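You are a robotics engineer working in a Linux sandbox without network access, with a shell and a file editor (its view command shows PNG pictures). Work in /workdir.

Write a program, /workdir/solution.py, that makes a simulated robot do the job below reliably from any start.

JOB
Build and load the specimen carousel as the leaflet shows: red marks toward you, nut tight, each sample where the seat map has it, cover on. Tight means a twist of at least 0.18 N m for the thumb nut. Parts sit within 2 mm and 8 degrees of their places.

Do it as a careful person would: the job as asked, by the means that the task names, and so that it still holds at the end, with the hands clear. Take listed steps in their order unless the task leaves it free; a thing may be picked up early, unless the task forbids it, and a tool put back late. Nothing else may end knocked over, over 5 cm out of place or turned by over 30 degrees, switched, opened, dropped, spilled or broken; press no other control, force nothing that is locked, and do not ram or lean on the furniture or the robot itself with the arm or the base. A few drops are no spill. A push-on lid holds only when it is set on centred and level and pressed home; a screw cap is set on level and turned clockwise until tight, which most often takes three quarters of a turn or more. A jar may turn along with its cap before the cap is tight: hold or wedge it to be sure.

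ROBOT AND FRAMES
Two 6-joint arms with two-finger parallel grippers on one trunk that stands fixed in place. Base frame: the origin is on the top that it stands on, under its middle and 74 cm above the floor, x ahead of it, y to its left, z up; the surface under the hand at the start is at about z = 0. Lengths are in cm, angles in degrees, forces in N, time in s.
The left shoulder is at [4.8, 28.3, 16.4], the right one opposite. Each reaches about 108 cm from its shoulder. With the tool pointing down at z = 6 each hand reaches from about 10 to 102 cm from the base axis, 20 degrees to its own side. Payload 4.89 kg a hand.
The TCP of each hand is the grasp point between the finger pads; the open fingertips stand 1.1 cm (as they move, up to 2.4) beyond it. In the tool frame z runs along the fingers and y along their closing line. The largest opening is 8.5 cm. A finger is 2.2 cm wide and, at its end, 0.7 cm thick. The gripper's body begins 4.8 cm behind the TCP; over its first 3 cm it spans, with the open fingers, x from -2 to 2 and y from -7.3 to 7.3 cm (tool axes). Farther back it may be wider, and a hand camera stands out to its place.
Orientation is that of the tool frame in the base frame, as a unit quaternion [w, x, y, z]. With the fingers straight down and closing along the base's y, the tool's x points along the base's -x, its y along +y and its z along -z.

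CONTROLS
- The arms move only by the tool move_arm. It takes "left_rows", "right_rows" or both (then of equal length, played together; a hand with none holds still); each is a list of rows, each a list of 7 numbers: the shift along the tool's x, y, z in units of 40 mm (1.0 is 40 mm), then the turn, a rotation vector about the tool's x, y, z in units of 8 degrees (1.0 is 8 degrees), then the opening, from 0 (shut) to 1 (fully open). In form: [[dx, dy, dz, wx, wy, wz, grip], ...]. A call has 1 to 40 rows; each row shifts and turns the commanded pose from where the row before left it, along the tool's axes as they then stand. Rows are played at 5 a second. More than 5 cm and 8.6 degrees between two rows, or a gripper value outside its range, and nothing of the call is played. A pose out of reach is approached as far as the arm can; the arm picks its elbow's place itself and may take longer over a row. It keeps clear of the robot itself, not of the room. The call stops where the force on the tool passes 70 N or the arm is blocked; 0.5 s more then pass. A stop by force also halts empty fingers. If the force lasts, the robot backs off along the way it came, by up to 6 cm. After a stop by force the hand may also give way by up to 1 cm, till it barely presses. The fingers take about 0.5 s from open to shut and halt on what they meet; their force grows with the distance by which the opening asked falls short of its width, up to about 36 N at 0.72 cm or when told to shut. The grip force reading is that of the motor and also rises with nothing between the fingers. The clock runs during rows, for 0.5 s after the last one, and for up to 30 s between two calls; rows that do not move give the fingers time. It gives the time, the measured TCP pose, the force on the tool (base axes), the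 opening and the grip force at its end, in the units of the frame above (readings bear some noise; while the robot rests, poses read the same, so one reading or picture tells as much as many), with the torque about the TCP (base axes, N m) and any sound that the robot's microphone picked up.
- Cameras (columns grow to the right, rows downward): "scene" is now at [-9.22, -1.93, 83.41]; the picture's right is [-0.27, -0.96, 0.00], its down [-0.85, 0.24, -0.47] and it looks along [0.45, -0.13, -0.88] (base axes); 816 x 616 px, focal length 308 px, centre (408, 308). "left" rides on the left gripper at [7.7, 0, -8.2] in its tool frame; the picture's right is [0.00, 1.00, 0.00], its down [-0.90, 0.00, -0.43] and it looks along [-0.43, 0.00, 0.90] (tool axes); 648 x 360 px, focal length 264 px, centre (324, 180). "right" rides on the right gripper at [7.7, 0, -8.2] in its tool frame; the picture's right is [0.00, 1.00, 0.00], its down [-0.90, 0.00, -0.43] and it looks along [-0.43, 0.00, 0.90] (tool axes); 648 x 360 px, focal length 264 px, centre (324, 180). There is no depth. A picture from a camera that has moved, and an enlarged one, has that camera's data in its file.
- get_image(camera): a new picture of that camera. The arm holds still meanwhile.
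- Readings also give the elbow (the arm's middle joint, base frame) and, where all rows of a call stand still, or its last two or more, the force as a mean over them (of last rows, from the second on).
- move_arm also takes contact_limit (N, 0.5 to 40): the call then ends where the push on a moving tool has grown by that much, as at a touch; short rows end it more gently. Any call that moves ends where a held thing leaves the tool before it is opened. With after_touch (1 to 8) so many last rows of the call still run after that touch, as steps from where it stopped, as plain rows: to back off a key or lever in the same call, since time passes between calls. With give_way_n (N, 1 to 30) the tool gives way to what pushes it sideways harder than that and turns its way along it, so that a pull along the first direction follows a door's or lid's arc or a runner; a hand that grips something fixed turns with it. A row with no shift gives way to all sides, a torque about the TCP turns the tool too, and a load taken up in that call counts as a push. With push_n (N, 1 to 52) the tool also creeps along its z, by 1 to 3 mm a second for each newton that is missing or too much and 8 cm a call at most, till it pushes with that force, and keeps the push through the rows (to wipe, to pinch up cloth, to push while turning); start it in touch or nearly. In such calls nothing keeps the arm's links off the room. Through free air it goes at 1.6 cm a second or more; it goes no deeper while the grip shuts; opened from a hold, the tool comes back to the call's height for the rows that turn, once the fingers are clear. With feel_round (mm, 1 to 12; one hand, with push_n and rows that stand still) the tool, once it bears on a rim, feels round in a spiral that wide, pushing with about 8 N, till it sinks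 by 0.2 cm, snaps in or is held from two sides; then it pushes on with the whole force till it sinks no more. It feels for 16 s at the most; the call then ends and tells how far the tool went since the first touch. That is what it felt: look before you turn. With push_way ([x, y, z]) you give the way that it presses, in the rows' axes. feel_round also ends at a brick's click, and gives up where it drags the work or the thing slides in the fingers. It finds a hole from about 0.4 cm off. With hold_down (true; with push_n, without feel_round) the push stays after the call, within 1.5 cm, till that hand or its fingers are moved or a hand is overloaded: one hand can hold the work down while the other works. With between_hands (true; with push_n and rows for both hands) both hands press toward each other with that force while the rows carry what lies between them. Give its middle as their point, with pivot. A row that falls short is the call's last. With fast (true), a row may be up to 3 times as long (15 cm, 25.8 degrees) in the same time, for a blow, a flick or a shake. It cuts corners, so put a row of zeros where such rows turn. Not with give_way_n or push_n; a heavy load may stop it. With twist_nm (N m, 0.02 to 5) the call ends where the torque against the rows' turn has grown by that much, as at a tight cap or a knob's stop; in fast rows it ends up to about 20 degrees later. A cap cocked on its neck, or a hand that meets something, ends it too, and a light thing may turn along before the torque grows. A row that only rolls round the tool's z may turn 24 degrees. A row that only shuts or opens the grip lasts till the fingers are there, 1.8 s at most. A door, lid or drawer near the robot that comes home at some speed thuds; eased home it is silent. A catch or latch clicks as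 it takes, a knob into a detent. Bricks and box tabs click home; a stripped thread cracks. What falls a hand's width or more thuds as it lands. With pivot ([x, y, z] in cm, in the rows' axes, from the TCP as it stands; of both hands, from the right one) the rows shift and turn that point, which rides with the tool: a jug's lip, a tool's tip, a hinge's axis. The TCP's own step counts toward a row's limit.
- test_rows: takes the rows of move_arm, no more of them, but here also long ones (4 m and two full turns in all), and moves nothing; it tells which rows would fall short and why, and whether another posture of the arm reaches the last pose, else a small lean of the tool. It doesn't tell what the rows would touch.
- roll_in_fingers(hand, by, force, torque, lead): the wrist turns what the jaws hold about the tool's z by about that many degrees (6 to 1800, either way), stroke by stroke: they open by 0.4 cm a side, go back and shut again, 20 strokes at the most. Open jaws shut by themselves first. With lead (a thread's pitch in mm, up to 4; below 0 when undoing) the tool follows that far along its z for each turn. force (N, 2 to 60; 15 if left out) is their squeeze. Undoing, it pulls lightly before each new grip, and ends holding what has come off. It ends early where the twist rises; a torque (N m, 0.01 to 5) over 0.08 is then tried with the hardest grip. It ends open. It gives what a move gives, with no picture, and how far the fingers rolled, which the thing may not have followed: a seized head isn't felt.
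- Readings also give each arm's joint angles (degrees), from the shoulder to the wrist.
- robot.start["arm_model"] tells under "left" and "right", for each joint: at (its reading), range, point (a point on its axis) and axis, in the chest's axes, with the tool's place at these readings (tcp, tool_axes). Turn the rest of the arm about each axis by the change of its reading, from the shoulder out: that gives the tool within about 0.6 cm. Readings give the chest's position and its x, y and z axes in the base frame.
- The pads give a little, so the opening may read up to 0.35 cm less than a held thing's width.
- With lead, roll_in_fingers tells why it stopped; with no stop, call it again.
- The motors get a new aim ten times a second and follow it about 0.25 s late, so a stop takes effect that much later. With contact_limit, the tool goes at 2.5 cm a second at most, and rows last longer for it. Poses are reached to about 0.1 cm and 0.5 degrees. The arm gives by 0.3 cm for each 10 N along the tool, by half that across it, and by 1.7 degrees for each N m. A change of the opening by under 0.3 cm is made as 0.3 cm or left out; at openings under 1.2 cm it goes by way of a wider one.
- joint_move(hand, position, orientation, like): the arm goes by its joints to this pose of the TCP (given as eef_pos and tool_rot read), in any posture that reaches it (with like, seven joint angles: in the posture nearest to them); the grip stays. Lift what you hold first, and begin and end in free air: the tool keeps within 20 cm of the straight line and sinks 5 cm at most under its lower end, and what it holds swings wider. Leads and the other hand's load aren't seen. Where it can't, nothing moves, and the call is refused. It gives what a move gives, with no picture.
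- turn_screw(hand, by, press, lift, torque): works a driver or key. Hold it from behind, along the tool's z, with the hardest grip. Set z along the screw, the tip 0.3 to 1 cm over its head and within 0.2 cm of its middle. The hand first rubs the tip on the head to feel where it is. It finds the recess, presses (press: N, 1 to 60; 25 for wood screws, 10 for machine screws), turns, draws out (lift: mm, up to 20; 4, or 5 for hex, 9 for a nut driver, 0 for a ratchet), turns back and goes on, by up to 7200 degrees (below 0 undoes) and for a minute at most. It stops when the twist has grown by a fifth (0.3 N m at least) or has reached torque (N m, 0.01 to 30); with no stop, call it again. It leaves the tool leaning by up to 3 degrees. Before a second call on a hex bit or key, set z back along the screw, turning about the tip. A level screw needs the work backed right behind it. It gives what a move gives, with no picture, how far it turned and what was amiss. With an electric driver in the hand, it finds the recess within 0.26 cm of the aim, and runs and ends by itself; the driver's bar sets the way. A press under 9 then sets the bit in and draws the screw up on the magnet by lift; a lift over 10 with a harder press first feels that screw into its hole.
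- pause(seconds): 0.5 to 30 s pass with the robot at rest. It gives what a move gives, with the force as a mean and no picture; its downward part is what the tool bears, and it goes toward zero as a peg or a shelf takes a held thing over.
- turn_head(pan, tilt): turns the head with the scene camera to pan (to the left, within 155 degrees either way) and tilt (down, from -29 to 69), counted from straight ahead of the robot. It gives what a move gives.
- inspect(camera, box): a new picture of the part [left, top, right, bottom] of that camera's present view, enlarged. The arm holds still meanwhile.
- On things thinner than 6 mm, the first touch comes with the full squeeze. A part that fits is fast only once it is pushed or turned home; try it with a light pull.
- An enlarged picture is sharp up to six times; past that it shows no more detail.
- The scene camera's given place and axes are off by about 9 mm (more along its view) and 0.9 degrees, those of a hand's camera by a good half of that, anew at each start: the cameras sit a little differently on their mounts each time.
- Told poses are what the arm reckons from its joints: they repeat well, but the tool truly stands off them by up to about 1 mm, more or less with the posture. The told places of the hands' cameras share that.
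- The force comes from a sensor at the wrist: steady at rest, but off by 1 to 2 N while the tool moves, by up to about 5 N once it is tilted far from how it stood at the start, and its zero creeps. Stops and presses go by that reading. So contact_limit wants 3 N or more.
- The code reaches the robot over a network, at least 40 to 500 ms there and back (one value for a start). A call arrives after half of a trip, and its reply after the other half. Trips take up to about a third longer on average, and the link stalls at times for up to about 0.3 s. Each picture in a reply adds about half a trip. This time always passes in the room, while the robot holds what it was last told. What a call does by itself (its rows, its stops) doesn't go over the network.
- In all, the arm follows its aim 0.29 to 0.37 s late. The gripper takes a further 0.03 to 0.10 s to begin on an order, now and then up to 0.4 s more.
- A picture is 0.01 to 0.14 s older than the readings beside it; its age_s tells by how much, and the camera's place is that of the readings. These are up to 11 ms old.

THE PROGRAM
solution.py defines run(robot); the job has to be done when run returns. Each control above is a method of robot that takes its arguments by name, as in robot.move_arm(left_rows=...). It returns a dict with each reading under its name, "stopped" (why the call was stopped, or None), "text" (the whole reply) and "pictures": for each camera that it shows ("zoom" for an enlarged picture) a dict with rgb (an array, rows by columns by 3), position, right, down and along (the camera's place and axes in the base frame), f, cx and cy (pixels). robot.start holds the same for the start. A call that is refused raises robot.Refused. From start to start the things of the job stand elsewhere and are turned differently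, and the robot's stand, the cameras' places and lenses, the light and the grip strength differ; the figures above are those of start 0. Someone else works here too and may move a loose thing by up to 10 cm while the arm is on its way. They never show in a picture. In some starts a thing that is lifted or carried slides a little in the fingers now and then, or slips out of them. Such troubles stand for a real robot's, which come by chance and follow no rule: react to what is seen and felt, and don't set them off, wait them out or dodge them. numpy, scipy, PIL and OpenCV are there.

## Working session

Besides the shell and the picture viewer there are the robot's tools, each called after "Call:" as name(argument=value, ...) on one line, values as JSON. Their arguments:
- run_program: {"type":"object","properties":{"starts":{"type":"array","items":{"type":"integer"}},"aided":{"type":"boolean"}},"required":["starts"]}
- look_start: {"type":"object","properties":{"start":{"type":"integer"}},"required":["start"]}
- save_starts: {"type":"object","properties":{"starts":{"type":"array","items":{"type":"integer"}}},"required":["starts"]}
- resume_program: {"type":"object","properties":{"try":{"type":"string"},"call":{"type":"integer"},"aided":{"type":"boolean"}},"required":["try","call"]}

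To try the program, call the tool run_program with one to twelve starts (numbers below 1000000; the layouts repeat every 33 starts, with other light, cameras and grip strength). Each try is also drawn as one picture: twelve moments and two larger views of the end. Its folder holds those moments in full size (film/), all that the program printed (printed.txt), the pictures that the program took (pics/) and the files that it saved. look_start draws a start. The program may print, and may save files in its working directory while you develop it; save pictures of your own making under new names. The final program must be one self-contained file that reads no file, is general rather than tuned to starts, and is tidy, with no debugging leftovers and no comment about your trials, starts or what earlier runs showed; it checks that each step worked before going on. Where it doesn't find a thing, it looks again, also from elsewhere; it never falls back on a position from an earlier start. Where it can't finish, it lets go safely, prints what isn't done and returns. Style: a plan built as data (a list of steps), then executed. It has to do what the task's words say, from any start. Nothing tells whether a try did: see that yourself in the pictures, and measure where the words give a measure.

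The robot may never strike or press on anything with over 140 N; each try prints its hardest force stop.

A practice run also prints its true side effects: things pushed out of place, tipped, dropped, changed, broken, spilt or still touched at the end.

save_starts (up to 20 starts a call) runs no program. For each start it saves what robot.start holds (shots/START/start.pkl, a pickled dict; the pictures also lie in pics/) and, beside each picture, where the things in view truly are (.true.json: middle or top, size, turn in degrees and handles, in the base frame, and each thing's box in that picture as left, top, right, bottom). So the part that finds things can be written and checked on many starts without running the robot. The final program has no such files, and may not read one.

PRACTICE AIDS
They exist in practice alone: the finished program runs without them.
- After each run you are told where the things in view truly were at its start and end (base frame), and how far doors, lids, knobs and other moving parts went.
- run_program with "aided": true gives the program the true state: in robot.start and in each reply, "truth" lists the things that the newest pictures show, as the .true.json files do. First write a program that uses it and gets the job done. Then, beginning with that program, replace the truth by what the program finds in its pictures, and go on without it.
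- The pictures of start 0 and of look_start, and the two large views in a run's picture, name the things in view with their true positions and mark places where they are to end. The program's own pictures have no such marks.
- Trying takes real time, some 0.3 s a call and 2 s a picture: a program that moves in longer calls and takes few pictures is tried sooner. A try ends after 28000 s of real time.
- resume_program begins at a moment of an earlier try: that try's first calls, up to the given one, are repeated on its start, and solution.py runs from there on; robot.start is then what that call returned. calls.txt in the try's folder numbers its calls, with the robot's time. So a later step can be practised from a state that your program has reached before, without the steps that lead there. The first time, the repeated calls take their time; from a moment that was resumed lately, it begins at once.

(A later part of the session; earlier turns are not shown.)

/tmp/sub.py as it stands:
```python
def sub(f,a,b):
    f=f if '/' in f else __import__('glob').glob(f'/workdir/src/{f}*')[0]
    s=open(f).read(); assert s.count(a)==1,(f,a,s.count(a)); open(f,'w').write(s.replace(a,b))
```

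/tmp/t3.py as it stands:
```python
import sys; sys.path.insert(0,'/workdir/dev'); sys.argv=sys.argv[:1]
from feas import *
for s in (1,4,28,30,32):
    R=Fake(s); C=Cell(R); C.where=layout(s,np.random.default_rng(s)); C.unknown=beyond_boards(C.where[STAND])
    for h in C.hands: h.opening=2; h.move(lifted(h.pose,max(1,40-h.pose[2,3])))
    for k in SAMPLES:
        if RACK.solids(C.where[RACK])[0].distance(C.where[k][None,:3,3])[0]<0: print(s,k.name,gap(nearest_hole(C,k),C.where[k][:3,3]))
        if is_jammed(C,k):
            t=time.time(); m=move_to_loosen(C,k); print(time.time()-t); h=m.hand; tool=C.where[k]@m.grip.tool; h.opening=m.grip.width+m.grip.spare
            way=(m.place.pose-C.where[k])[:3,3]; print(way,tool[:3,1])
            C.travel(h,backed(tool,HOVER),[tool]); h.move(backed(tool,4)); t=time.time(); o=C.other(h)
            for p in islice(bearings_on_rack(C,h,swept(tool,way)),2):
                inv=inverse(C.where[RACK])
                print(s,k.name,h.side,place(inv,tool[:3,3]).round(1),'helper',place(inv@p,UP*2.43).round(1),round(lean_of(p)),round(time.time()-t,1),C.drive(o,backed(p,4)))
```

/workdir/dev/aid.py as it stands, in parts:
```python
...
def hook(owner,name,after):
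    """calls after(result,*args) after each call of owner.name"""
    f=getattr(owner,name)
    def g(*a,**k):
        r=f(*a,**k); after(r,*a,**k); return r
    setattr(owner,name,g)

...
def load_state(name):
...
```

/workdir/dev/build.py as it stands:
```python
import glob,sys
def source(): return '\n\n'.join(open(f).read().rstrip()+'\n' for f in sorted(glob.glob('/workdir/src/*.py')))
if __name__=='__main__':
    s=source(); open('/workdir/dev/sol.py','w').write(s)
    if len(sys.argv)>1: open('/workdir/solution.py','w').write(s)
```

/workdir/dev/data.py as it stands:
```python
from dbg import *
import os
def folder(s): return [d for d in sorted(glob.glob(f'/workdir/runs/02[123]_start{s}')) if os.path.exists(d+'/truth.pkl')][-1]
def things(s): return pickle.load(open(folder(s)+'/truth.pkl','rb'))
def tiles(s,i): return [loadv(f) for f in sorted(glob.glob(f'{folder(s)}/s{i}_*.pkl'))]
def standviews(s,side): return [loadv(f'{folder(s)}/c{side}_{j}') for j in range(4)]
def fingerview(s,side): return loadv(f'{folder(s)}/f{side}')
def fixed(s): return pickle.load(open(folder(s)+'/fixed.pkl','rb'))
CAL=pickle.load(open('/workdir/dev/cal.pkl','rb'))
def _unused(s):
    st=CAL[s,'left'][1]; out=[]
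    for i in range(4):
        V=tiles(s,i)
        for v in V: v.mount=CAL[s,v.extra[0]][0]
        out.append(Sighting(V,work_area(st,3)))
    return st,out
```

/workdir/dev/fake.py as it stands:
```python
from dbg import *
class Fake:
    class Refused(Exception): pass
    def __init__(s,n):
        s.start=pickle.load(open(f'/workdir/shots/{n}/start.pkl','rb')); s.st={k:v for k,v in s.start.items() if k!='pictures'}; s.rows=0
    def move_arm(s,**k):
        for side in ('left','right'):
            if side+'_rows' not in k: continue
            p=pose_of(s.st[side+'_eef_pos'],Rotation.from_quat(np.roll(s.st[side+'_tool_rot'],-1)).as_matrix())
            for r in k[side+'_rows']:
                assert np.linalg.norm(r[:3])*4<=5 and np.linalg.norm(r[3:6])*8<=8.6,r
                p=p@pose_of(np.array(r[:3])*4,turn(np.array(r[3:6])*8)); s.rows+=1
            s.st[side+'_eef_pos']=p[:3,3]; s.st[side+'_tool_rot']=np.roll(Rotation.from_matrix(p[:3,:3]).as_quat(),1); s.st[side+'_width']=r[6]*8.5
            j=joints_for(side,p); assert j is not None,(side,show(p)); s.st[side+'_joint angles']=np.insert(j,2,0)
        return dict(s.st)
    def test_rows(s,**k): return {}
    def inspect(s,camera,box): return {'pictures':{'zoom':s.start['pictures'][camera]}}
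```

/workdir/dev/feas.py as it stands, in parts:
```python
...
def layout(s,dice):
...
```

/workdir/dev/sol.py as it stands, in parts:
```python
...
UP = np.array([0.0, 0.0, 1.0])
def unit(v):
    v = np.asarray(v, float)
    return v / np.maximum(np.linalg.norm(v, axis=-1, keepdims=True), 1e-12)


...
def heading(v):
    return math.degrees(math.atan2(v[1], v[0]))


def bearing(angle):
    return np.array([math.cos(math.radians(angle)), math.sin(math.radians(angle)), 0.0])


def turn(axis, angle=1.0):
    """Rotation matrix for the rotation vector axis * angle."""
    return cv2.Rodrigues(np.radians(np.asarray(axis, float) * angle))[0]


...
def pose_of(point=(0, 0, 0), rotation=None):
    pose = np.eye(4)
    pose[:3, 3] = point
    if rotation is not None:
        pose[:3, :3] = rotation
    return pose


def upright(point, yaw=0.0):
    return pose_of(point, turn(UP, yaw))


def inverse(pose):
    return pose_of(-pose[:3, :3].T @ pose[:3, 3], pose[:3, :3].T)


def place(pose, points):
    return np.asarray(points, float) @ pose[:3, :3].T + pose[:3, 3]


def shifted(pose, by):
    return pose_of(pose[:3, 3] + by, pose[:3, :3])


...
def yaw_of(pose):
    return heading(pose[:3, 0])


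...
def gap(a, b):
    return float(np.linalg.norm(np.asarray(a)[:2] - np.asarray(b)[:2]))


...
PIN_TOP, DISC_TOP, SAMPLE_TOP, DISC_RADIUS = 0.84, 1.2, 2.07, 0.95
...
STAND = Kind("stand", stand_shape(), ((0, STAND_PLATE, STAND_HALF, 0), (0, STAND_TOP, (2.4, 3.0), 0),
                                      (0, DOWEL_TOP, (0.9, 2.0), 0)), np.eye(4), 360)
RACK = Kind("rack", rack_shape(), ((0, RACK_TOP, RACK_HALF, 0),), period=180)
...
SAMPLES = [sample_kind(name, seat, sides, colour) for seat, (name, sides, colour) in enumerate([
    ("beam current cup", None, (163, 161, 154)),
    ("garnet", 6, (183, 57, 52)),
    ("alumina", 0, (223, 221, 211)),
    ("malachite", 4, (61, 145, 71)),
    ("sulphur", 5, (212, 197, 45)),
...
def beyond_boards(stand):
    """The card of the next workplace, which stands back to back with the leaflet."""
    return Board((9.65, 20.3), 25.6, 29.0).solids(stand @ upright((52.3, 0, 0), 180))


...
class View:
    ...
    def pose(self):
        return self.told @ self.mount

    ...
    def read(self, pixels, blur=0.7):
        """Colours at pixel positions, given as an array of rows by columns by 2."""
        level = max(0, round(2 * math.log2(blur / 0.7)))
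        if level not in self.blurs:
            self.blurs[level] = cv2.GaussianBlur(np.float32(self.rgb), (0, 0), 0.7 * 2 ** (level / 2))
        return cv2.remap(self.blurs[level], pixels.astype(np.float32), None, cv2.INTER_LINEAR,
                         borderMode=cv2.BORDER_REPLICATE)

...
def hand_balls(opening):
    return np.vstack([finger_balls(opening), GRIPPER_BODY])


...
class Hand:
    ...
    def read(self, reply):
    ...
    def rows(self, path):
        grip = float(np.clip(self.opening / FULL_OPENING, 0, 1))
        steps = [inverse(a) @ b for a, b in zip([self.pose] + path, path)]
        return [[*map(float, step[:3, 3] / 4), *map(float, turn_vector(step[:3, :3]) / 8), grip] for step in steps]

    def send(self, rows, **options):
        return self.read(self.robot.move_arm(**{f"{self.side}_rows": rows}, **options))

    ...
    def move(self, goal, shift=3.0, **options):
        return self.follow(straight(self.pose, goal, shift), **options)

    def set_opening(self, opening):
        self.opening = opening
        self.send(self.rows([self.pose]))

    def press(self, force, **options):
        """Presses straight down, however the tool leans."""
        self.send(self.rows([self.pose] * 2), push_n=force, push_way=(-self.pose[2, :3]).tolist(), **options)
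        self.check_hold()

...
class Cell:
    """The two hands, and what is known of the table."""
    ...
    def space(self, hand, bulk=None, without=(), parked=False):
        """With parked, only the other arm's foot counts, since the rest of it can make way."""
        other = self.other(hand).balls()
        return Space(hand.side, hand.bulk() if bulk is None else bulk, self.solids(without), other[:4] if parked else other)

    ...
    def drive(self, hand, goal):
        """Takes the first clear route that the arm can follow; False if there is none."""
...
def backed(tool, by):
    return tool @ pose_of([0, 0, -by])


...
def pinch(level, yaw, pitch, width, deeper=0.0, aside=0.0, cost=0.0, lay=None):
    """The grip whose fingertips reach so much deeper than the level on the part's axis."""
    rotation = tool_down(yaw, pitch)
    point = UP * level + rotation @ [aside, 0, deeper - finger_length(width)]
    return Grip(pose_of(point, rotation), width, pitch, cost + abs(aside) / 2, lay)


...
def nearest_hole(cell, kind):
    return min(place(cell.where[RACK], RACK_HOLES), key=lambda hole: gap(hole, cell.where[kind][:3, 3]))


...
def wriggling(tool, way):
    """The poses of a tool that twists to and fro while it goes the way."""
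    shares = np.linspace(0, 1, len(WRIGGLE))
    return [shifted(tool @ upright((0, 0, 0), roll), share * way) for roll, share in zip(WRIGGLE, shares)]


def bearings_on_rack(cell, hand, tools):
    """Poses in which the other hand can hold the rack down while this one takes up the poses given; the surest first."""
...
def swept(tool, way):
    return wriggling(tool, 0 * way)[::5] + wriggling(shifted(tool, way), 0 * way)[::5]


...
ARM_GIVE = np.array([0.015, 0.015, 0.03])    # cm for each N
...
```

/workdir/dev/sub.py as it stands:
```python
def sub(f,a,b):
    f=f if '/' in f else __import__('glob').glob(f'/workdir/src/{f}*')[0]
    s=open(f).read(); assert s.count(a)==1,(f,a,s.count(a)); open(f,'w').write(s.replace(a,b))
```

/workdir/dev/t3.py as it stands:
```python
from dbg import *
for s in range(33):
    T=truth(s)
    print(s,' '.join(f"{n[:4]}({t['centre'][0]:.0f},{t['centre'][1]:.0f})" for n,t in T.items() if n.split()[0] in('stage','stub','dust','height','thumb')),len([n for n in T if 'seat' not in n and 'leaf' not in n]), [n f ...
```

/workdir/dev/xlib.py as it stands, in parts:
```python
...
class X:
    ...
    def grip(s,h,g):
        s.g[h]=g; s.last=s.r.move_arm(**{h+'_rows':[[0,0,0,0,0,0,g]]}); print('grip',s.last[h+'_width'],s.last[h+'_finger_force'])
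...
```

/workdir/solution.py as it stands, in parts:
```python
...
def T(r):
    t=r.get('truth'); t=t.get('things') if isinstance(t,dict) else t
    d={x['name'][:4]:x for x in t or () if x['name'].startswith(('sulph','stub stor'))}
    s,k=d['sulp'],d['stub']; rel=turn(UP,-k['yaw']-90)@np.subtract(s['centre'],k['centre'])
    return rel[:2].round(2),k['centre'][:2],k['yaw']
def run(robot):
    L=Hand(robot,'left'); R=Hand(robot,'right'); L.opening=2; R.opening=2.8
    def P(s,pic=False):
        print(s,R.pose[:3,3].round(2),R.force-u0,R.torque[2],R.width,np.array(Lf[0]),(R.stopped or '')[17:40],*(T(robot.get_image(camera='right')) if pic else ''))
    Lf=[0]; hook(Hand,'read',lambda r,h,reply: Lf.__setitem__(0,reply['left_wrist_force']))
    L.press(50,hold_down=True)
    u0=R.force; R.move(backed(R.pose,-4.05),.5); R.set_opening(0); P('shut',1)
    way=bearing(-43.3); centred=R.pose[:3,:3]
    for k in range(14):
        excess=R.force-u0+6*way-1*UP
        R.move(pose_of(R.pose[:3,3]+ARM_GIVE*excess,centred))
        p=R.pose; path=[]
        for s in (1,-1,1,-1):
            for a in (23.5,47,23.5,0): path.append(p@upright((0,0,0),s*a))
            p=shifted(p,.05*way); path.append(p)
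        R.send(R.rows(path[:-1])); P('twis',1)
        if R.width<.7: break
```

Call:
resume_program(try="043_start100", call=104, aided=true)

```text
start 100: the program ran to its end; ended at 318 s after 30 calls; force stops 1, the hardest at 70 N; side effects: sc store is still touched; picture: runs/045_start100/film.png
truly, at the start (base frame, cm): stage shuttle middle [41.7, -10.7, 2.8], turned 6.0 degrees; height sleeve middle [29.0, -27.3, 0.6], turned -5.0 degrees; stub turret middle [25.5, -38.7, 1.0], turned 14.0 degrees; beam current cup middle [36.2, 19.5, 1.0], turned -102.0 degrees; garnet sample middle [25.5, -22.4, 1.0], turned -138.0 degrees; alumina sample middle [40.9, 20.8, 1.0], turned 106.0 degrees; malachite sample middle [35.6, 28.8, 1.0], turned -59.0 degrees; sulphur sample middle [26.5, 9.5, 1.9], turned 177.0 degrees; graphite sample middle [38.3, -2.2, 1.0], turned 163.0 degrees; carnelian sample middle [43.6, -2.3, 1.0], turned 43.0 degrees; fluorite sample middle [27.2, -0.4, 1.0], turned -109.0 degrees; dust cover middle [40.0, 7.5, 2.7], turned -90.0 degrees; thumb nut middle [34.8, -21.5, 0.6], turned 72.0 degrees; seat map middle [57.5, 17.8, 12.8], turned -90.0 degrees; leaflet middle [57.4, -19.5, 13.3], turned -90.0 degrees; leaflet middle [78.6, -9.5, 13.3], turned 90.0 degrees
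truly, at the end (base frame, cm): stage shuttle middle [41.7, -10.7, 2.8], turned 6.0 degrees; height sleeve middle [29.0, -27.3, 0.6], turned -5.0 degrees; stub turret middle [25.5, -38.7, 1.0], turned 14.0 degrees; beam current cup middle [36.2, 19.5, 1.0], turned -102.0 degrees; garnet sample middle [25.5, -22.4, 1.0], turned -138.0 degrees; alumina sample middle [40.9, 20.8, 1.0], turned 106.0 degrees; malachite sample middle [35.6, 28.8, 1.0], turned -59.0 degrees; sulphur sample middle [29.4, 9.4, 1.9], turned -174.0 degrees; graphite sample middle [38.3, -2.2, 1.0], turned 163.0 degrees; rhodonite sample middle [17.0, -7.5, 1.0], turned -75.0 degrees; azurite sample middle [13.4, -12.9, 1.0], turned 82.0 degrees; carnelian sample middle [43.6, -2.3, 1.0], turned 43.0 degrees; fluorite sample middle [28.3, -1.5, 0.9], turned 99.0 degrees; dust cover middle [40.0, 7.5, 2.7], turned -90.0 degrees; thumb nut middle [34.8, -21.5, 0.6], turned 72.0 degrees; stub storage block middle [28.2, 12.0, 0.8], turned -79.0 degrees
shut [26.49  9.51  4.6 ] [ 1.9 -0.9  0.7] 0.17 1.51 [-3.  -2.2 51.8]  [ 0.45 -2.61] [26.1, 12.2] -89.0
twis [26.62  9.37  4.57] [-2.6  1.7  0.1] -0.22 1.51 [-1.7 -3.9 51.6]  [ 0.45 -2.61] [26.2, 12.1] -89.0
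twis [26.81  9.24  4.56] [-2.7  2.1 -0.2] -0.23 1.51 [-0.4 -5.9 51.3]  [ 0.51 -2.62] [26.3, 12.0] -88.0
twis [26.88  9.09  4.55] [-3.8  1.5 -0.5] -0.22 1.51 [ 0.7 -8.  50.7]  [ 0.51 -2.72] [26.4, 12.0] -88.0
twis [27.02  8.98  4.51] [-2.3  4.6 -0.2] -0.21 1.51 [ 1.3 -8.4 51.2]  [ 0.61 -2.72] [26.5, 11.9] -88.0
twis [27.15  8.87  4.44] [-3.1  1.6  0. ] -0.21 1.51 [ 1.7 -8.7 50.8]  [ 0.65 -2.84] [26.6, 11.9] -87.0
twis [27.27  8.73  4.44] [-1.3  2.   0.1] -0.22 1.51 [  2.  -10.6  50.5]  [ 0.65 -2.84] [26.7, 11.8] -87.0
twis [27.3   8.74  4.42] [-1.5 -0.7  0.8] -0.05 1.51 [-0.1  0.6  3.9] (left hand): the force  [ 0.6  -2.85] [26.8, 11.9] -86.0
twis [27.39  8.71  4.41] [-0.1  0.1 -0.4] 0.0 0.0 [-0.8  0.   0.6] (right hand): the held  [ 0.68 -2.78] [28.2, 12.0] -79.0
```

```bash
cd /workdir; python3 - <<'E'
s=open('solution.py').read()
s=s.replace("return rel[:2].round(2),k['centre'][:2],k['yaw']","return rel[:2].round(2),k['centre'][:2],k['yaw'],s['yaw'],s['tilt']").replace("L.press(50,hold_down=True)","pass")
s=s[:s.index("    for k in range(14)")]+'''    for a in [12]*7+[-12]*14:
        R.send(R.rows([R.pose@upright((0,0,0),a)])); P(a,1)
'''
open('solution.py','w').write(s)
E
```

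```text
(no output)
```

Call:
resume_program(try="043_start100", call=104, aided=true)

```text
start 100: the program ran to its end; ended at 316 s after 47 calls; force stops 0; side effects: sc store is still touched; sc sulphur is still touched; picture: runs/046_start100/film.png
truly, at the start (base frame, cm): stage shuttle middle [41.7, -10.7, 2.8], turned 6.0 degrees; height sleeve middle [29.0, -27.3, 0.6], turned -5.0 degrees; stub turret middle [25.5, -38.7, 1.0], turned 14.0 degrees; beam current cup middle [36.2, 19.5, 1.0], turned -102.0 degrees; garnet sample middle [25.5, -22.4, 1.0], turned -138.0 degrees; alumina sample middle [40.9, 20.8, 1.0], turned 106.0 degrees; malachite sample middle [35.6, 28.8, 1.0], turned -59.0 degrees; sulphur sample middle [26.5, 9.5, 1.9], turned 177.0 degrees; graphite sample middle [38.3, -2.2, 1.0], turned 163.0 degrees; carnelian sample middle [43.6, -2.3, 1.0], turned 43.0 degrees; fluorite sample middle [27.2, -0.4, 1.0], turned -109.0 degrees; dust cover middle [40.0, 7.5, 2.7], turned -90.0 degrees; thumb nut middle [34.8, -21.5, 0.6], turned 72.0 degrees; seat map middle [57.5, 17.8, 12.8], turned -90.0 degrees; leaflet middle [57.4, -19.5, 13.3], turned -90.0 degrees; leaflet middle [78.6, -9.5, 13.3], turned 90.0 degrees
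truly, at the end (base frame, cm): stage shuttle middle [41.7, -10.7, 2.8], turned 6.0 degrees; height sleeve middle [29.0, -27.3, 0.6], turned -5.0 degrees; stub turret middle [25.5, -38.7, 1.0], turned 14.0 degrees; beam current cup middle [36.2, 19.5, 1.0], turned -102.0 degrees; garnet sample middle [25.5, -22.4, 1.0], turned -138.0 degrees; alumina sample middle [40.9, 20.8, 1.0], turned 106.0 degrees; malachite sample middle [35.6, 28.8, 1.0], turned -59.0 degrees; sulphur sample middle [26.5, 9.3, 1.9], turned 167.0 degrees; graphite sample middle [38.3, -2.2, 1.0], turned 163.0 degrees; rhodonite sample middle [17.0, -7.5, 1.0], turned -75.0 degrees; azurite sample middle [13.4, -12.9, 1.0], turned 82.0 degrees; carnelian sample middle [43.6, -2.3, 1.0], turned 43.0 degrees; fluorite sample middle [27.2, -0.4, 1.0], turned -109.0 degrees; dust cover middle [40.0, 7.5, 2.7], turned -90.0 degrees; thumb nut middle [34.8, -21.5, 0.6], turned 72.0 degrees; stub storage block middle [26.2, 11.7, 0.8], turned -88.0 degrees
shut [26.5   9.52  4.61] [ 1.5 -1.1  0.3] 0.21 1.51 [-1.1 -0.1 32.8]  [ 0.35 -2.61] [26.1, 12.2] -89.0 177.0 0
12 [26.45  9.52  4.61] [-0.6 -1.2  0.2] 0.04 1.57 [-0.9 -0.4 32.4]  [ 0.35 -2.61] [26.1, 12.2] -89.0 166.0 0
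12 [26.41  9.57  4.61] [-1.   1.9  0.1] -0.07 1.57 [-3.   1.6 41. ] (left hand): the held t [ 0.45 -2.61] [26.1, 12.2] -89.0 167.0 1
12 [26.38  9.62  4.58] [-1.3  2.4 -0.2] -0.22 1.51 [-0.4 -1.1 36.2]  [ 0.45 -2.61] [26.1, 12.2] -89.0 167.0 1
12 [26.44  9.6   4.56] [1.3 2.6 0.2] 0.12 1.57 [-0.5 -0.9 35.9]  [ 0.45 -2.61] [26.1, 12.2] -89.0 166.0 1
12 [26.47  9.58  4.56] [ 1.5  1.9 -0.2] -0.18 1.57 [-0.8 -0.4 36.3]  [ 0.45 -2.61] [26.1, 12.2] -89.0 167.0 0
12 [26.44  9.56  4.53] [-0.2  0.1 -0.1] -0.23 1.51 [-1.3  2.3 32.8]  [ 0.45 -2.61] [26.1, 12.2] -89.0 167.0 0
12 [26.35  9.5   4.59] [-1.1 -0.6 -0.6] 0.0 1.57 [-0.8 -3.7 33.4] (left hand): the held t [ 0.3 -2.6] [26.0, 12.1] -90.0 166.0 1
-12 [26.36  9.48  4.64] [-1.5 -1.3  2.6] 0.2 1.51 [-2.4  2.4 40.7]  [ 0.3 -2.5] [26.0, 12.1] -90.0 175.0 1
-12 [26.48  9.55  4.6 ] [ 3.4  3.2 -0.4] -0.19 1.51 [-1.4 -1.2 32.5] (left hand): the held t [ 0.26 -2.4 ] [26.1, 12.0] -89.0 177.0 6
-12 [26.46  9.6   4.66] [-1.5 -0.7  3.7] 0.1 1.59 [-3.3 -0.5 38.3]  [ 0.16 -2.4 ] [26.0, 11.9] -89.0 177.0 5
-12 [26.49  9.61  4.66] [0.3 2.7 1.6] 0.19 1.51 [-3.7 -4.5 34.5]  [ 0.16 -2.4 ] [26.0, 11.9] -89.0 176.0 1
-12 [26.3   9.49  4.58] [-3.2  1.   0.2] -0.04 1.51 [-2.7 -5.8 33.9]  [ 0.26 -2.4 ] [26.1, 11.8] -89.0 169.0 1
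-12 [26.48  9.55  4.52] [-1.4  0.9  0. ] 0.12 1.57 [-2.5 -2.6 34. ]  [ 0.26 -2.4 ] [26.1, 11.8] -89.0 177.0 1
-12 [26.4   9.54  4.57] [-0.1 -0.1 -0.1] 0.2 1.57 [-2.8 -1.9 37.4]  [ 0.16 -2.4 ] [26.1, 11.9] -89.0 177.0 1
-12 [26.37  9.54  4.55] [-2.6  0.3 -0.4] 0.07 1.57 [-2.   0.5 33.9]  [ 0.26 -2.4 ] [26.1, 11.8] -89.0 177.0 1
-12 [26.4   9.51  4.57] [-1.2  0.6  0. ] 0.09 1.57 [-1.8  0.  33.6]  [ 0.26 -2.4 ] [26.1, 11.8] -89.0 177.0 1
-12 [26.37  9.53  4.57] [-2.4  0.2 -0.1] 0.21 1.57 [-1.1 -1.1 33.2]  [ 0.26 -2.4 ] [26.2, 11.8] -89.0 177.0 1
-12 [26.39  9.49  4.55] [-0.1 -1.3  0.1] 0.07 1.57 [-1.  -1.3 33.5]  [ 0.26 -2.5 ] [26.2, 11.8] -89.0 173.0 1
-12 [26.41  9.45  4.51] [-2.3 -0.8 -0.1] 0.15 1.57 [-2.1 -1.1 35. ]  [ 0.26 -2.5 ] [26.1, 11.8] -89.0 177.0 2
-12 [26.38  9.44  4.53] [-4.3 -2.5 -0.1] 0.22 1.57 [-1.7 -2.6 33.9]  [ 0.26 -2.4 ] [26.1, 11.7] -89.0 177.0 3
-12 [26.47  9.5   4.46] [-2.4 -2.7  0.1] -0.17 1.57 [-0.8 -2.5 33.2]  [ 0.22 -2.41] [26.2, 11.7] -88.0 169.0 2
```

```bash
cd /workdir; python3 - <<'E'
s=open('solution.py').read()
s=s.replace("backed(R.pose,-4.05)","backed(R.pose,-4.5)").replace("[12]*7+[-12]*14","[16]*4+[-16]*6")
s+='''    for by in (90,-90):
        r=R.read(robot.roll_in_fingers(hand='right',by=by,force=60,torque=0.6)); P(by,1); print(r['text'][:300])
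'''
open('solution.py','w').write(s)
E
```

```text
(no output)
```

Call:
resume_program(try="043_start100", call=104, aided=true)

```text
start 100: the program ran to its end; ended at 305 s after 29 calls; force stops 0; side effects: sc store is still touched; picture: runs/047_start100/film.png
truly, at the start (base frame, cm): stage shuttle middle [41.7, -10.7, 2.8], turned 6.0 degrees; height sleeve middle [29.0, -27.3, 0.6], turned -5.0 degrees; stub turret middle [25.5, -38.7, 1.0], turned 14.0 degrees; beam current cup middle [36.2, 19.5, 1.0], turned -102.0 degrees; garnet sample middle [25.5, -22.4, 1.0], turned -138.0 degrees; alumina sample middle [40.9, 20.8, 1.0], turned 106.0 degrees; malachite sample middle [35.6, 28.8, 1.0], turned -59.0 degrees; sulphur sample middle [26.5, 9.5, 1.9], turned 177.0 degrees; graphite sample middle [38.3, -2.2, 1.0], turned 163.0 degrees; carnelian sample middle [43.6, -2.3, 1.0], turned 43.0 degrees; fluorite sample middle [27.2, -0.4, 1.0], turned -109.0 degrees; dust cover middle [40.0, 7.5, 2.7], turned -90.0 degrees; thumb nut middle [34.8, -21.5, 0.6], turned 72.0 degrees; seat map middle [57.5, 17.8, 12.8], turned -90.0 degrees; leaflet middle [57.4, -19.5, 13.3], turned -90.0 degrees; leaflet middle [78.6, -9.5, 13.3], turned 90.0 degrees
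truly, at the end (base frame, cm): stage shuttle middle [41.7, -10.7, 2.8], turned 6.0 degrees; height sleeve middle [29.0, -27.3, 0.6], turned -5.0 degrees; stub turret middle [25.5, -38.7, 1.0], turned 14.0 degrees; beam current cup middle [36.2, 19.5, 1.0], turned -102.0 degrees; garnet sample middle [25.5, -22.4, 1.0], turned -138.0 degrees; alumina sample middle [40.9, 20.8, 1.0], turned 106.0 degrees; malachite sample middle [35.6, 28.8, 1.0], turned -59.0 degrees; sulphur sample middle [26.6, 9.5, 1.9], turned 167.0 degrees; graphite sample middle [38.3, -2.2, 1.0], turned 163.0 degrees; rhodonite sample middle [17.0, -7.5, 1.0], turned -75.0 degrees; azurite sample middle [13.4, -12.9, 1.0], turned 82.0 degrees; carnelian sample middle [43.6, -2.3, 1.0], turned 43.0 degrees; fluorite sample middle [27.2, -0.4, 1.0], turned -109.0 degrees; dust cover middle [40.0, 7.5, 2.7], turned -90.0 degrees; thumb nut middle [34.8, -21.5, 0.6], turned 72.0 degrees; stub storage block middle [26.2, 12.2, 0.8], turned -89.0 degrees
shut [26.45  9.52  4.15] [-0.8  0.4 -0.2] 0.18 1.89 [-1.1 -0.3 32.8]  [ 0.45 -2.61] [26.1, 12.2] -89.0 176.0 0
16 [26.45  9.58  4.12] [-0.2  0.6  0. ] -0.23 1.89 [-3.2  2.6 35.8]  [ 0.45 -2.61] [26.1, 12.2] -89.0 167.0 0
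16 [26.46  9.58  4.12] [0.  2.8 0.2] -0.04 1.89 [-0.3  0.7 34.7]  [ 0.45 -2.61] [26.1, 12.2] -89.0 166.0 0
16 [26.44  9.58  4.12] [ 0.9  4.2 -0.2] -0.05 1.89 [-0.6  1.  35. ]  [ 0.45 -2.61] [26.1, 12.2] -89.0 166.0 0
16 [26.45  9.57  4.39] [1.1 2.2 3.5] -0.22 1.57 [-0.8 -0.4 34.6]  [ 0.45 -2.61] [26.1, 12.2] -89.0 167.0 0
-16 [26.53  9.58  4.39] [0.6 1.8 7.9] 0.06 1.57 [-1.   0.3 34.6]  [ 0.45 -2.61] [26.1, 12.2] -89.0 177.0 0
-16 [26.49  9.62  4.38] [-0.5  1.7  6.7] 0.1 1.51 [-1.1  0.5 35.3]  [ 0.45 -2.61] [26.1, 12.2] -89.0 177.0 0
-16 [26.47  9.55  4.39] [-2.  -1.2  7.3] -0.03 1.57 [-1.   0.2 34.9]  [ 0.45 -2.61] [26.1, 12.2] -89.0 177.0 0
-16 [26.53  9.51  4.4 ] [ 0.9 -2.   8. ] 0.12 1.51 [-0.9  0.4 34.7]  [ 0.45 -2.61] [26.1, 12.2] -89.0 177.0 0
-16 [26.57  9.57  4.4 ] [2.1 0.2 6.6] -0.02 1.57 [-0.8  0.2 34.4]  [ 0.45 -2.61] [26.1, 12.2] -89.0 177.0 0
-16 [26.46  9.56  4.37] [-0.3  0.3  6.7] 0.13 1.57 [-0.8  0.2 34.8]  [ 0.45 -2.61] [26.1, 12.2] -89.0 177.0 0
90 [26.5   9.59  4.42] [ 0.  -0.4 -0.2] 0.0 2.4 [-0.7  0.3 35. ]  [ 0.45 -2.61] [26.1, 12.1] -89.0 168.0 0
time_s: 294.9
left_eef_pos: [28.94, 19.33, 4.14]
left_tool_rot: [0.162, 0.822, 0.477, -0.267]
left_wrist_force: [-0.7, 0.3, 35.0]
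left_mean force: [-0.94, 0.09, 34.97]
left_still pressing with: 35
left_ft_torque: [-0.07, 0.03, 0.07]
left_width: 2.08
left_finger_force: 2.2
left_joint angles: [-6.6, -
-90 [26.61  9.52  4.44] [-0.2 -0.2 -0.4] 0.0 2.43 [-1.8 -1.5 35.7]  [ 0.35 -2.71] [26.2, 12.2] -89.0 168.0 0
time_s: 304.3
left_eef_pos: [28.95, 19.34, 4.14]
left_tool_rot: [0.161, 0.822, 0.477, -0.268]
left_wrist_force: [-1.8, -1.5, 35.7]
left_mean force: [-1.71, -1.68, 35.63]
left_still pressing with: 35
left_ft_torque: [-0.12, 0.01, 0.08]
left_width: 2.08
left_finger_force: 0.9
left_joint angles: [-6.6,
```

```bash
cd /workdir; python3 - <<'E'
s=open('solution.py').read()
s=s.replace("backed(R.pose,-4.5)","backed(R.pose,-4.05)")
s=s[:s.index("    for a in [16]")]+'''    for k in range(12):
        excess=R.force-u0+7*way-1*UP
        R.move(pose_of(R.pose[:3,3]+ARM_GIVE*excess,centred))
        rolls=[4]+[12,4,-4,-12,-4,4]*6+[0]
        R.send(R.rows([shifted(R.pose@upright((0,0,0),a),t*way) for a,t in zip(rolls,np.linspace(0,.2,len(rolls)))])); P('twis',1)
        if R.width<.7: break
'''
open('solution.py','w').write(s)
E
```

```text
(no output)
```

Call:
resume_program(try="043_start100", call=104, aided=true)

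```text
start 100: the program ran to its end; ended at 325 s after 23 calls; force stops 0; side effects: sc store is still touched; picture: runs/048_start100/film.png
truly, at the start (base frame, cm): stage shuttle middle [41.7, -10.7, 2.8], turned 6.0 degrees; height sleeve middle [29.0, -27.3, 0.6], turned -5.0 degrees; stub turret middle [25.5, -38.7, 1.0], turned 14.0 degrees; beam current cup middle [36.2, 19.5, 1.0], turned -102.0 degrees; garnet sample middle [25.5, -22.4, 1.0], turned -138.0 degrees; alumina sample middle [40.9, 20.8, 1.0], turned 106.0 degrees; malachite sample middle [35.6, 28.8, 1.0], turned -59.0 degrees; sulphur sample middle [26.5, 9.5, 1.9], turned 177.0 degrees; graphite sample middle [38.3, -2.2, 1.0], turned 163.0 degrees; carnelian sample middle [43.6, -2.3, 1.0], turned 43.0 degrees; fluorite sample middle [27.2, -0.4, 1.0], turned -109.0 degrees; dust cover middle [40.0, 7.5, 2.7], turned -90.0 degrees; thumb nut middle [34.8, -21.5, 0.6], turned 72.0 degrees; seat map middle [57.5, 17.8, 12.8], turned -90.0 degrees; leaflet middle [57.4, -19.5, 13.3], turned -90.0 degrees; leaflet middle [78.6, -9.5, 13.3], turned 90.0 degrees
truly, at the end (base frame, cm): stage shuttle middle [41.7, -10.7, 2.8], turned 6.0 degrees; height sleeve middle [29.0, -27.3, 0.6], turned -5.0 degrees; stub turret middle [25.5, -38.7, 1.0], turned 14.0 degrees; beam current cup middle [36.2, 19.5, 1.0], turned -102.0 degrees; garnet sample middle [25.5, -22.4, 1.0], turned -138.0 degrees; alumina sample middle [40.9, 20.8, 1.0], turned 106.0 degrees; sulphur sample middle [29.3, 9.2, 1.9], turned 180.0 degrees; graphite sample middle [38.3, -2.2, 1.0], turned 163.0 degrees; rhodonite sample middle [17.0, -7.5, 1.0], turned -75.0 degrees; azurite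 sample middle [13.4, -12.9, 1.0], turned 82.0 degrees; carnelian sample middle [43.6, -2.3, 1.0], turned 43.0 degrees; fluorite sample middle [28.1, -2.0, 1.0], turned -155.0 degrees; dust cover middle [40.0, 7.5, 2.7], turned -90.0 degrees; thumb nut middle [34.8, -21.5, 0.6], turned 72.0 degrees; stub storage block middle [28.1, 11.9, 0.8], turned -78.0 degrees; seat map middle [57.5, 17.8, 12.8], turned -90.0 degrees
shut [26.5   9.5   4.62] [ 1.7 -0.5  0. ] 0.22 1.51 [-1.1 -0.3 32.9]  [ 0.45 -2.61] [26.1, 12.2] -89.0 177.0 0
twis [26.73  9.27  4.54] [-3.1  2.9 -0.1] -0.06 1.49 [-0.5 -1.  34.5]  [ 0.41 -2.72] [26.3, 12.1] -88.0 171.0 1
twis [27.    8.95  4.47] [-3.8  1.9 -0.6] -0.14 1.51 [ 1.4 -4.3 33.8]  [ 0.46 -2.73] [26.6, 11.9] -87.0 171.0 1
twis [27.31  8.7   4.44] [-2.9  4.3 -0.2] -0.18 1.51 [ 2.6 -5.8 34.4]  [ 0.51 -2.74] [26.9, 11.7] -86.0 170.0 1
twis [27.58  8.46  4.43] [-2.3  2.4  0. ] -0.05 1.49 [ 2.9 -6.7 37.2]  [ 0.66 -2.77] [27.1, 11.6] -85.0 171.0 0
twis [27.77  8.22  4.43] [-0.2  0.1 -0.4] -0.18 1.49 [-0.6 -1.1 34.2]  (left hand): the held  [ 0.65 -2.9 ] [27.4, 11.6] -83.0 172.0 1
twis [27.84  8.06  4.44] [-0.1 -0.2 -0.3] -0.01 0.0 [ 3.3  6.7 34.3] (right hand): the held  [ 0.61 -2.89] [28.1, 11.9] -78.0 -179.0 0
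```

```bash
cd /workdir; awk '$2>236 && $2<258' runs/043_start100/calls.txt; cd dev; python3 - <<'E'
from sub import sub
sub('80','WRIGGLE = [*range(0, 40, 8), *range(40, -40, -8), *range(-40, 1, 8)]','WRIGGLE = [0, *[8, 16, 8, 0, -8, -16, -8, 0] * 4]')
sub('80','''    return wriggling(tool, 0 * way)[::5] + wriggling(shifted(tool, way), 0 * way)[::5]''','''    return [shifted(tool @ upright((0, 0, 0), roll), share * way) for share in (0, 0.3) for roll in (0, -16, 16)]''')
sub('80','def bearings_on_rack(cell, hand, tools):','def bearings_on_rack(cell, hand, tools, way):')
sub('80','''key=lambda point: gap(point, rack[:3, 3]) + gap(point, tools[0][:3, 3])):
        if gap(point, tools[0][:3, 3]) > 6:''','''key=lambda point: abs(np.cross(unit(way), point - tools[0][:3, 3])[2])):
        if gap(point, tools[0][:3, 3]) > 4.5:''')
sub('80','bearings_on_rack(cell, hand, tools), None)','bearings_on_rack(cell, hand, tools, way), None)')
sub('85','swept(pose @ move.grip.tool, way)), 5)','swept(pose @ move.grip.tool, way), way), 5)')
E
python3 build.py; sed -i 's/swept(tool,way)),2)/swept(tool,way),way),3)/' /tmp/t3.py; OMP_NUM_THREADS=1 python3 /tmp/t3.py
```

```text
96 237.9 s move_arm
97 238.3 s inspect
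98 242.3 s move_arm
99 242.8 s inspect
100 246.0 s test_rows
101 255.1 s move_arm
102 256.6 s move_arm
1 sulphur 2.7147276644386236
1.6609022617340088
[ 1.978 -1.859  0.   ] [-0.729  0.685  0.   ]
1 sulphur right [ 0.4 -2.6  4.6] helper [-3.   6.   2.5] 36 1.7 True
1 sulphur right [ 0.4 -2.6  4.6] helper [-2.   6.   2.5] 36 2.4 True
1 sulphur right [ 0.4 -2.6  4.6] helper [-3.   7.   2.5] 36 2.6 True
4 beam current cup 0.0
28 sulphur 0.027046503927107602
30 sulphur 0.07257544702502326
32 rhodonite 1.4136236159610103
0.2760918140411377
[1.068 0.927 0.   ] [0.755 0.655 0.   ]
32 rhodonite right [-3.3 -5.5  4.6] helper [3.  1.  2.5] 36 0.3 True
32 rhodonite right [-3.3 -5.5  4.6] helper [3.  2.  2.5] 36 0.8 True
32 rhodonite right [-3.3 -5.5  4.6] helper [2.  2.  2.5] 36 1.4 True
```

```bash
cd /workdir/dev; cat > /tmp/t4.py <<'E'
import sys; sys.path.insert(0,'/workdir/dev'); sys.argv=sys.argv[:1]
from feas import *
for s,k in ((1,SAMPLES[4]),(32,SAMPLES[6])):
    R=Fake(s); C=Cell(R); C.where=layout(s,np.random.default_rng(s)); C.unknown=beyond_boards(C.where[STAND])
    pose=C.where[k]; way=(nearest_hole(C,k)-pose[:3,3])*[1,1,0]; h=C.hands[0]; inv=inverse(C.where[RACK])
    for a in range(0,360,30):
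        g=pinch(DISC_TOP+.07,heading(way)-yaw_of(pose)+a,0,1.4); tools=swept(pose@g.tool,way)
        room=C.space(h,hand_balls(2),[k],parked=True).room(tools); p=next(bearings_on_rack(C,h,tools,way),None)
        print(s,a,round(room,1),None if p is None else place(inv@p,UP*2.43).round(1))
E
OMP_NUM_THREADS=1 python3 /tmp/t4.py
```

```text
1 0 0.6 [-3.   9.   2.5]
1 30 0.6 [-3.   7.   2.5]
1 60 0.6 [-3.   7.   2.5]
1 90 0.6 [-3.   6.   2.5]
1 120 0.6 [-3.   7.   2.5]
1 150 0.6 [-3.   7.   2.5]
1 180 0.6 [-3.   7.   2.5]
1 210 0.6 [-3.   7.   2.5]
1 240 0.6 [-3.   7.   2.5]
1 270 0.0 [-3.   9.   2.5]
1 300 0.0 [-3.  10.   2.5]
1 330 0.6 [-3.  10.   2.5]
32 0 0.6 [3.  1.  2.5]
32 30 0.6 [3.  1.  2.5]
32 60 0.6 [3.  1.  2.5]
32 90 0.6 [3.  1.  2.5]
32 120 0.6 [3.  1.  2.5]
32 150 0.6 [3.  4.  2.5]
32 180 -inf [3.  6.  2.5]
32 210 0.0 [3.  6.  2.5]
32 240 0.6 [3.  1.  2.5]
32 270 0.6 [3.  1.  2.5]
32 300 0.6 [3.  1.  2.5]
32 330 0.6 [3.  1.  2.5]
```

```bash
cd /workdir; cat > solution.py <<'E'
import sys; sys.path.insert(0,'/workdir/dev'); sys.argv=sys.argv[:1]
from aid import *
def T(r):
    t=r.get('truth'); t=t.get('things') if isinstance(t,dict) else t
    d={x['name'][:4]:x for x in t or () if x['name'].startswith(('sulph','stub stor'))}
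    s,k=d['sulp'],d['stub']; rel=turn(UP,-k['yaw']-90)@np.subtract(s['centre'],k['centre'])
    return rel[:2].round(2),k['centre'][:2],k['yaw'],s['yaw'],s['tilt']
def run(robot):
    C=load_state('/workdir/runs/043_start100/st_375.pkl'); R,L=C.hands; k=SAMPLES[4]
    for h in C.hands: h.robot=robot; h.read(robot.start)
    C.where[RACK]=upright((26.1,12.2,0),1); C.where[k]=upright((26.5,9.5,.8)); L.opening=2; R.opening=2.8
    def P(s,pic=False):
        print(s,R.pose[:3,3].round(2),R.force-u0,R.torque[2],R.width,np.array(Lf[0]),(R.stopped or '')[17:40],*(T(robot.get_image(camera='right')) if pic else ''))
    Lf=[0]; hook(Hand,'read',lambda r,h,reply: Lf.__setitem__(0,reply['left_wrist_force']))
    way=bearing(-43.3); tool=backed(R.pose,-4.05)
    hold=next(p for p in bearings_on_rack(C,R,swept(tool,way),way) if C.drive(L,backed(p,4))); L.move(hold); L.press(40,hold_down=True)
    push=unit((tool[:3,3]-place(hold,UP*2.4))*[1,1,0]); print(push,place(hold,UP*2.4))
    u0=R.force; R.move(tool,.5); R.set_opening(0); P('shut',1); centred=R.pose[:3,:3]
    for k in range(14):
        excess=R.force-u0+12*push-1*UP
        R.move(pose_of(R.pose[:3,3]+ARM_GIVE*excess,centred))
        R.send(R.rows(wriggling(R.pose,.15*way))); P('twis',1)
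        if R.width<.7: break
E
```

```text
(no output)
```

Call:
resume_program(try="043_start100", call=99, aided=true)

```text
start 100: the program ran to its end; ended at 373 s after 41 calls; force stops 0; side effects: sc store is still touched; picture: runs/049_start100/film.png
truly, at the start (base frame, cm): stage shuttle middle [41.7, -10.7, 2.8], turned 6.0 degrees; height sleeve middle [29.0, -27.3, 0.6], turned -5.0 degrees; stub turret middle [25.5, -38.7, 1.0], turned 14.0 degrees; beam current cup middle [36.2, 19.5, 1.0], turned -102.0 degrees; garnet sample middle [25.5, -22.4, 1.0], turned -138.0 degrees; alumina sample middle [40.9, 20.8, 1.0], turned 106.0 degrees; malachite sample middle [35.6, 28.8, 1.0], turned -59.0 degrees; sulphur sample middle [26.5, 9.5, 1.9], turned 177.0 degrees; graphite sample middle [38.3, -2.2, 1.0], turned 163.0 degrees; carnelian sample middle [43.6, -2.3, 1.0], turned 43.0 degrees; fluorite sample middle [27.2, -0.4, 1.0], turned -109.0 degrees; dust cover middle [40.0, 7.5, 2.7], turned -90.0 degrees; thumb nut middle [34.8, -21.5, 0.6], turned 72.0 degrees; seat map middle [57.5, 17.8, 12.8], turned -90.0 degrees; leaflet middle [57.4, -19.5, 13.3], turned -90.0 degrees; leaflet middle [78.6, -9.5, 13.3], turned 90.0 degrees
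truly, at the end (base frame, cm): stage shuttle middle [41.7, -10.7, 2.8], turned 6.0 degrees; height sleeve middle [29.0, -27.3, 0.6], turned -5.0 degrees; stub turret middle [25.5, -38.7, 1.0], turned 14.0 degrees; beam current cup middle [36.2, 19.5, 1.0], turned -102.0 degrees; garnet sample middle [25.5, -22.4, 1.0], turned -138.0 degrees; alumina sample middle [40.9, 20.8, 1.0], turned 106.0 degrees; sulphur sample middle [28.6, 9.0, 1.9], turned 174.0 degrees; graphite sample middle [38.3, -2.2, 1.0], turned 163.0 degrees; carnelian sample middle [43.6, -2.3, 1.0], turned 43.0 degrees; fluorite sample middle [27.2, -0.4, 1.0], turned -109.0 degrees; dust cover middle [40.0, 7.5, 2.7], turned -90.0 degrees; thumb nut middle [34.8, -21.5, 0.6], turned 72.0 degrees; stub storage block middle [27.5, 12.0, 0.8], turned -84.0 degrees; seat map middle [57.5, 17.8, 12.8], turned -90.0 degrees; leaflet middle [57.4, -19.5, 13.3], turned -90.0 degrees
[ 0.368 -0.93   0.   ] [23.005 18.163  2.573]
shut [26.41  9.58  4.59] [-2.2  2.4  0.1] 0.2 1.51 [-1.6 -1.3 39.5]  [ 0.45 -2.61] [26.0, 12.3] -89.0 176.0 0
twis [26.49  9.43  4.52] [ 0.1  3.1 -0.1] 0.02 1.51 [ 0.5 -3.6 38.8]  [ 0.45 -2.61] [26.1, 12.2] -89.0 173.0 1
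twis [26.57  9.3   4.47] [-2.   0.1  0.1] 0.07 1.51 [ 1.1 -5.3 38.5]  [ 0.55 -2.61] [26.1, 12.1] -89.0 173.0 1
twis [26.59  9.13  4.49] [-0.8  3.1  0. ] 0.08 1.51 [ 1.1 -7.  38.6]  [ 0.55 -2.71] [26.2, 12.0] -89.0 173.0 0
twis [26.64  9.06  4.44] [-0.8  3.4 -0.2] 0.09 1.51 [ 1.1 -7.8 38.2]  [ 0.55 -2.71] [26.2, 12.0] -89.0 174.0 1
twis [26.69  8.93  4.43] [-0.9  3.6 -0.1] 0.09 1.51 [ 1.1 -8.4 38.3]  [ 0.55 -2.71] [26.3, 11.9] -89.0 173.0 1
twis [26.74  8.82  4.42] [-0.7  3.8  0. ] 0.12 1.51 [-0.5 -9.3 38.8]  [ 0.65 -2.81] [26.3, 11.9] -89.0 174.0 1
twis [26.74  8.69  4.42] [-2.8 -0.2  3.3] 0.11 1.51 [ 0.2 -9.6 38.4]  [ 0.65 -2.91] [26.3, 11.9] -89.0 174.0 1
twis [26.79  8.52  4.4 ] [-2.4  1.2  0.3] 0.04 1.51 [ 1.  -9.8 37.9]  [ 0.65 -2.91] [26.4, 11.8] -89.0 173.0 1
twis [26.8   8.39  4.42] [-2.6  1.2  0. ] 0.12 1.51 [  1.6 -10.5  37.5]  [ 0.8 -3. ] [26.4, 11.8] -90.0 174.0 1
twis [26.9   8.24  4.4 ] [-0.4  1.3  0.2] -0.06 1.57 [-2.6 -1.7 41.2]  (left hand): the held  [ 0.85 -3.02] [26.4, 11.8] -89.0 177.0 1
twis [26.98  8.05  4.45] [-0.1  0.   0.1] 0.01 0.0 [ 4.  -2.  37.9]  (right hand): the held [ 0.78 -3.1 ] [27.5, 12.0] -84.0 174.0 1
```

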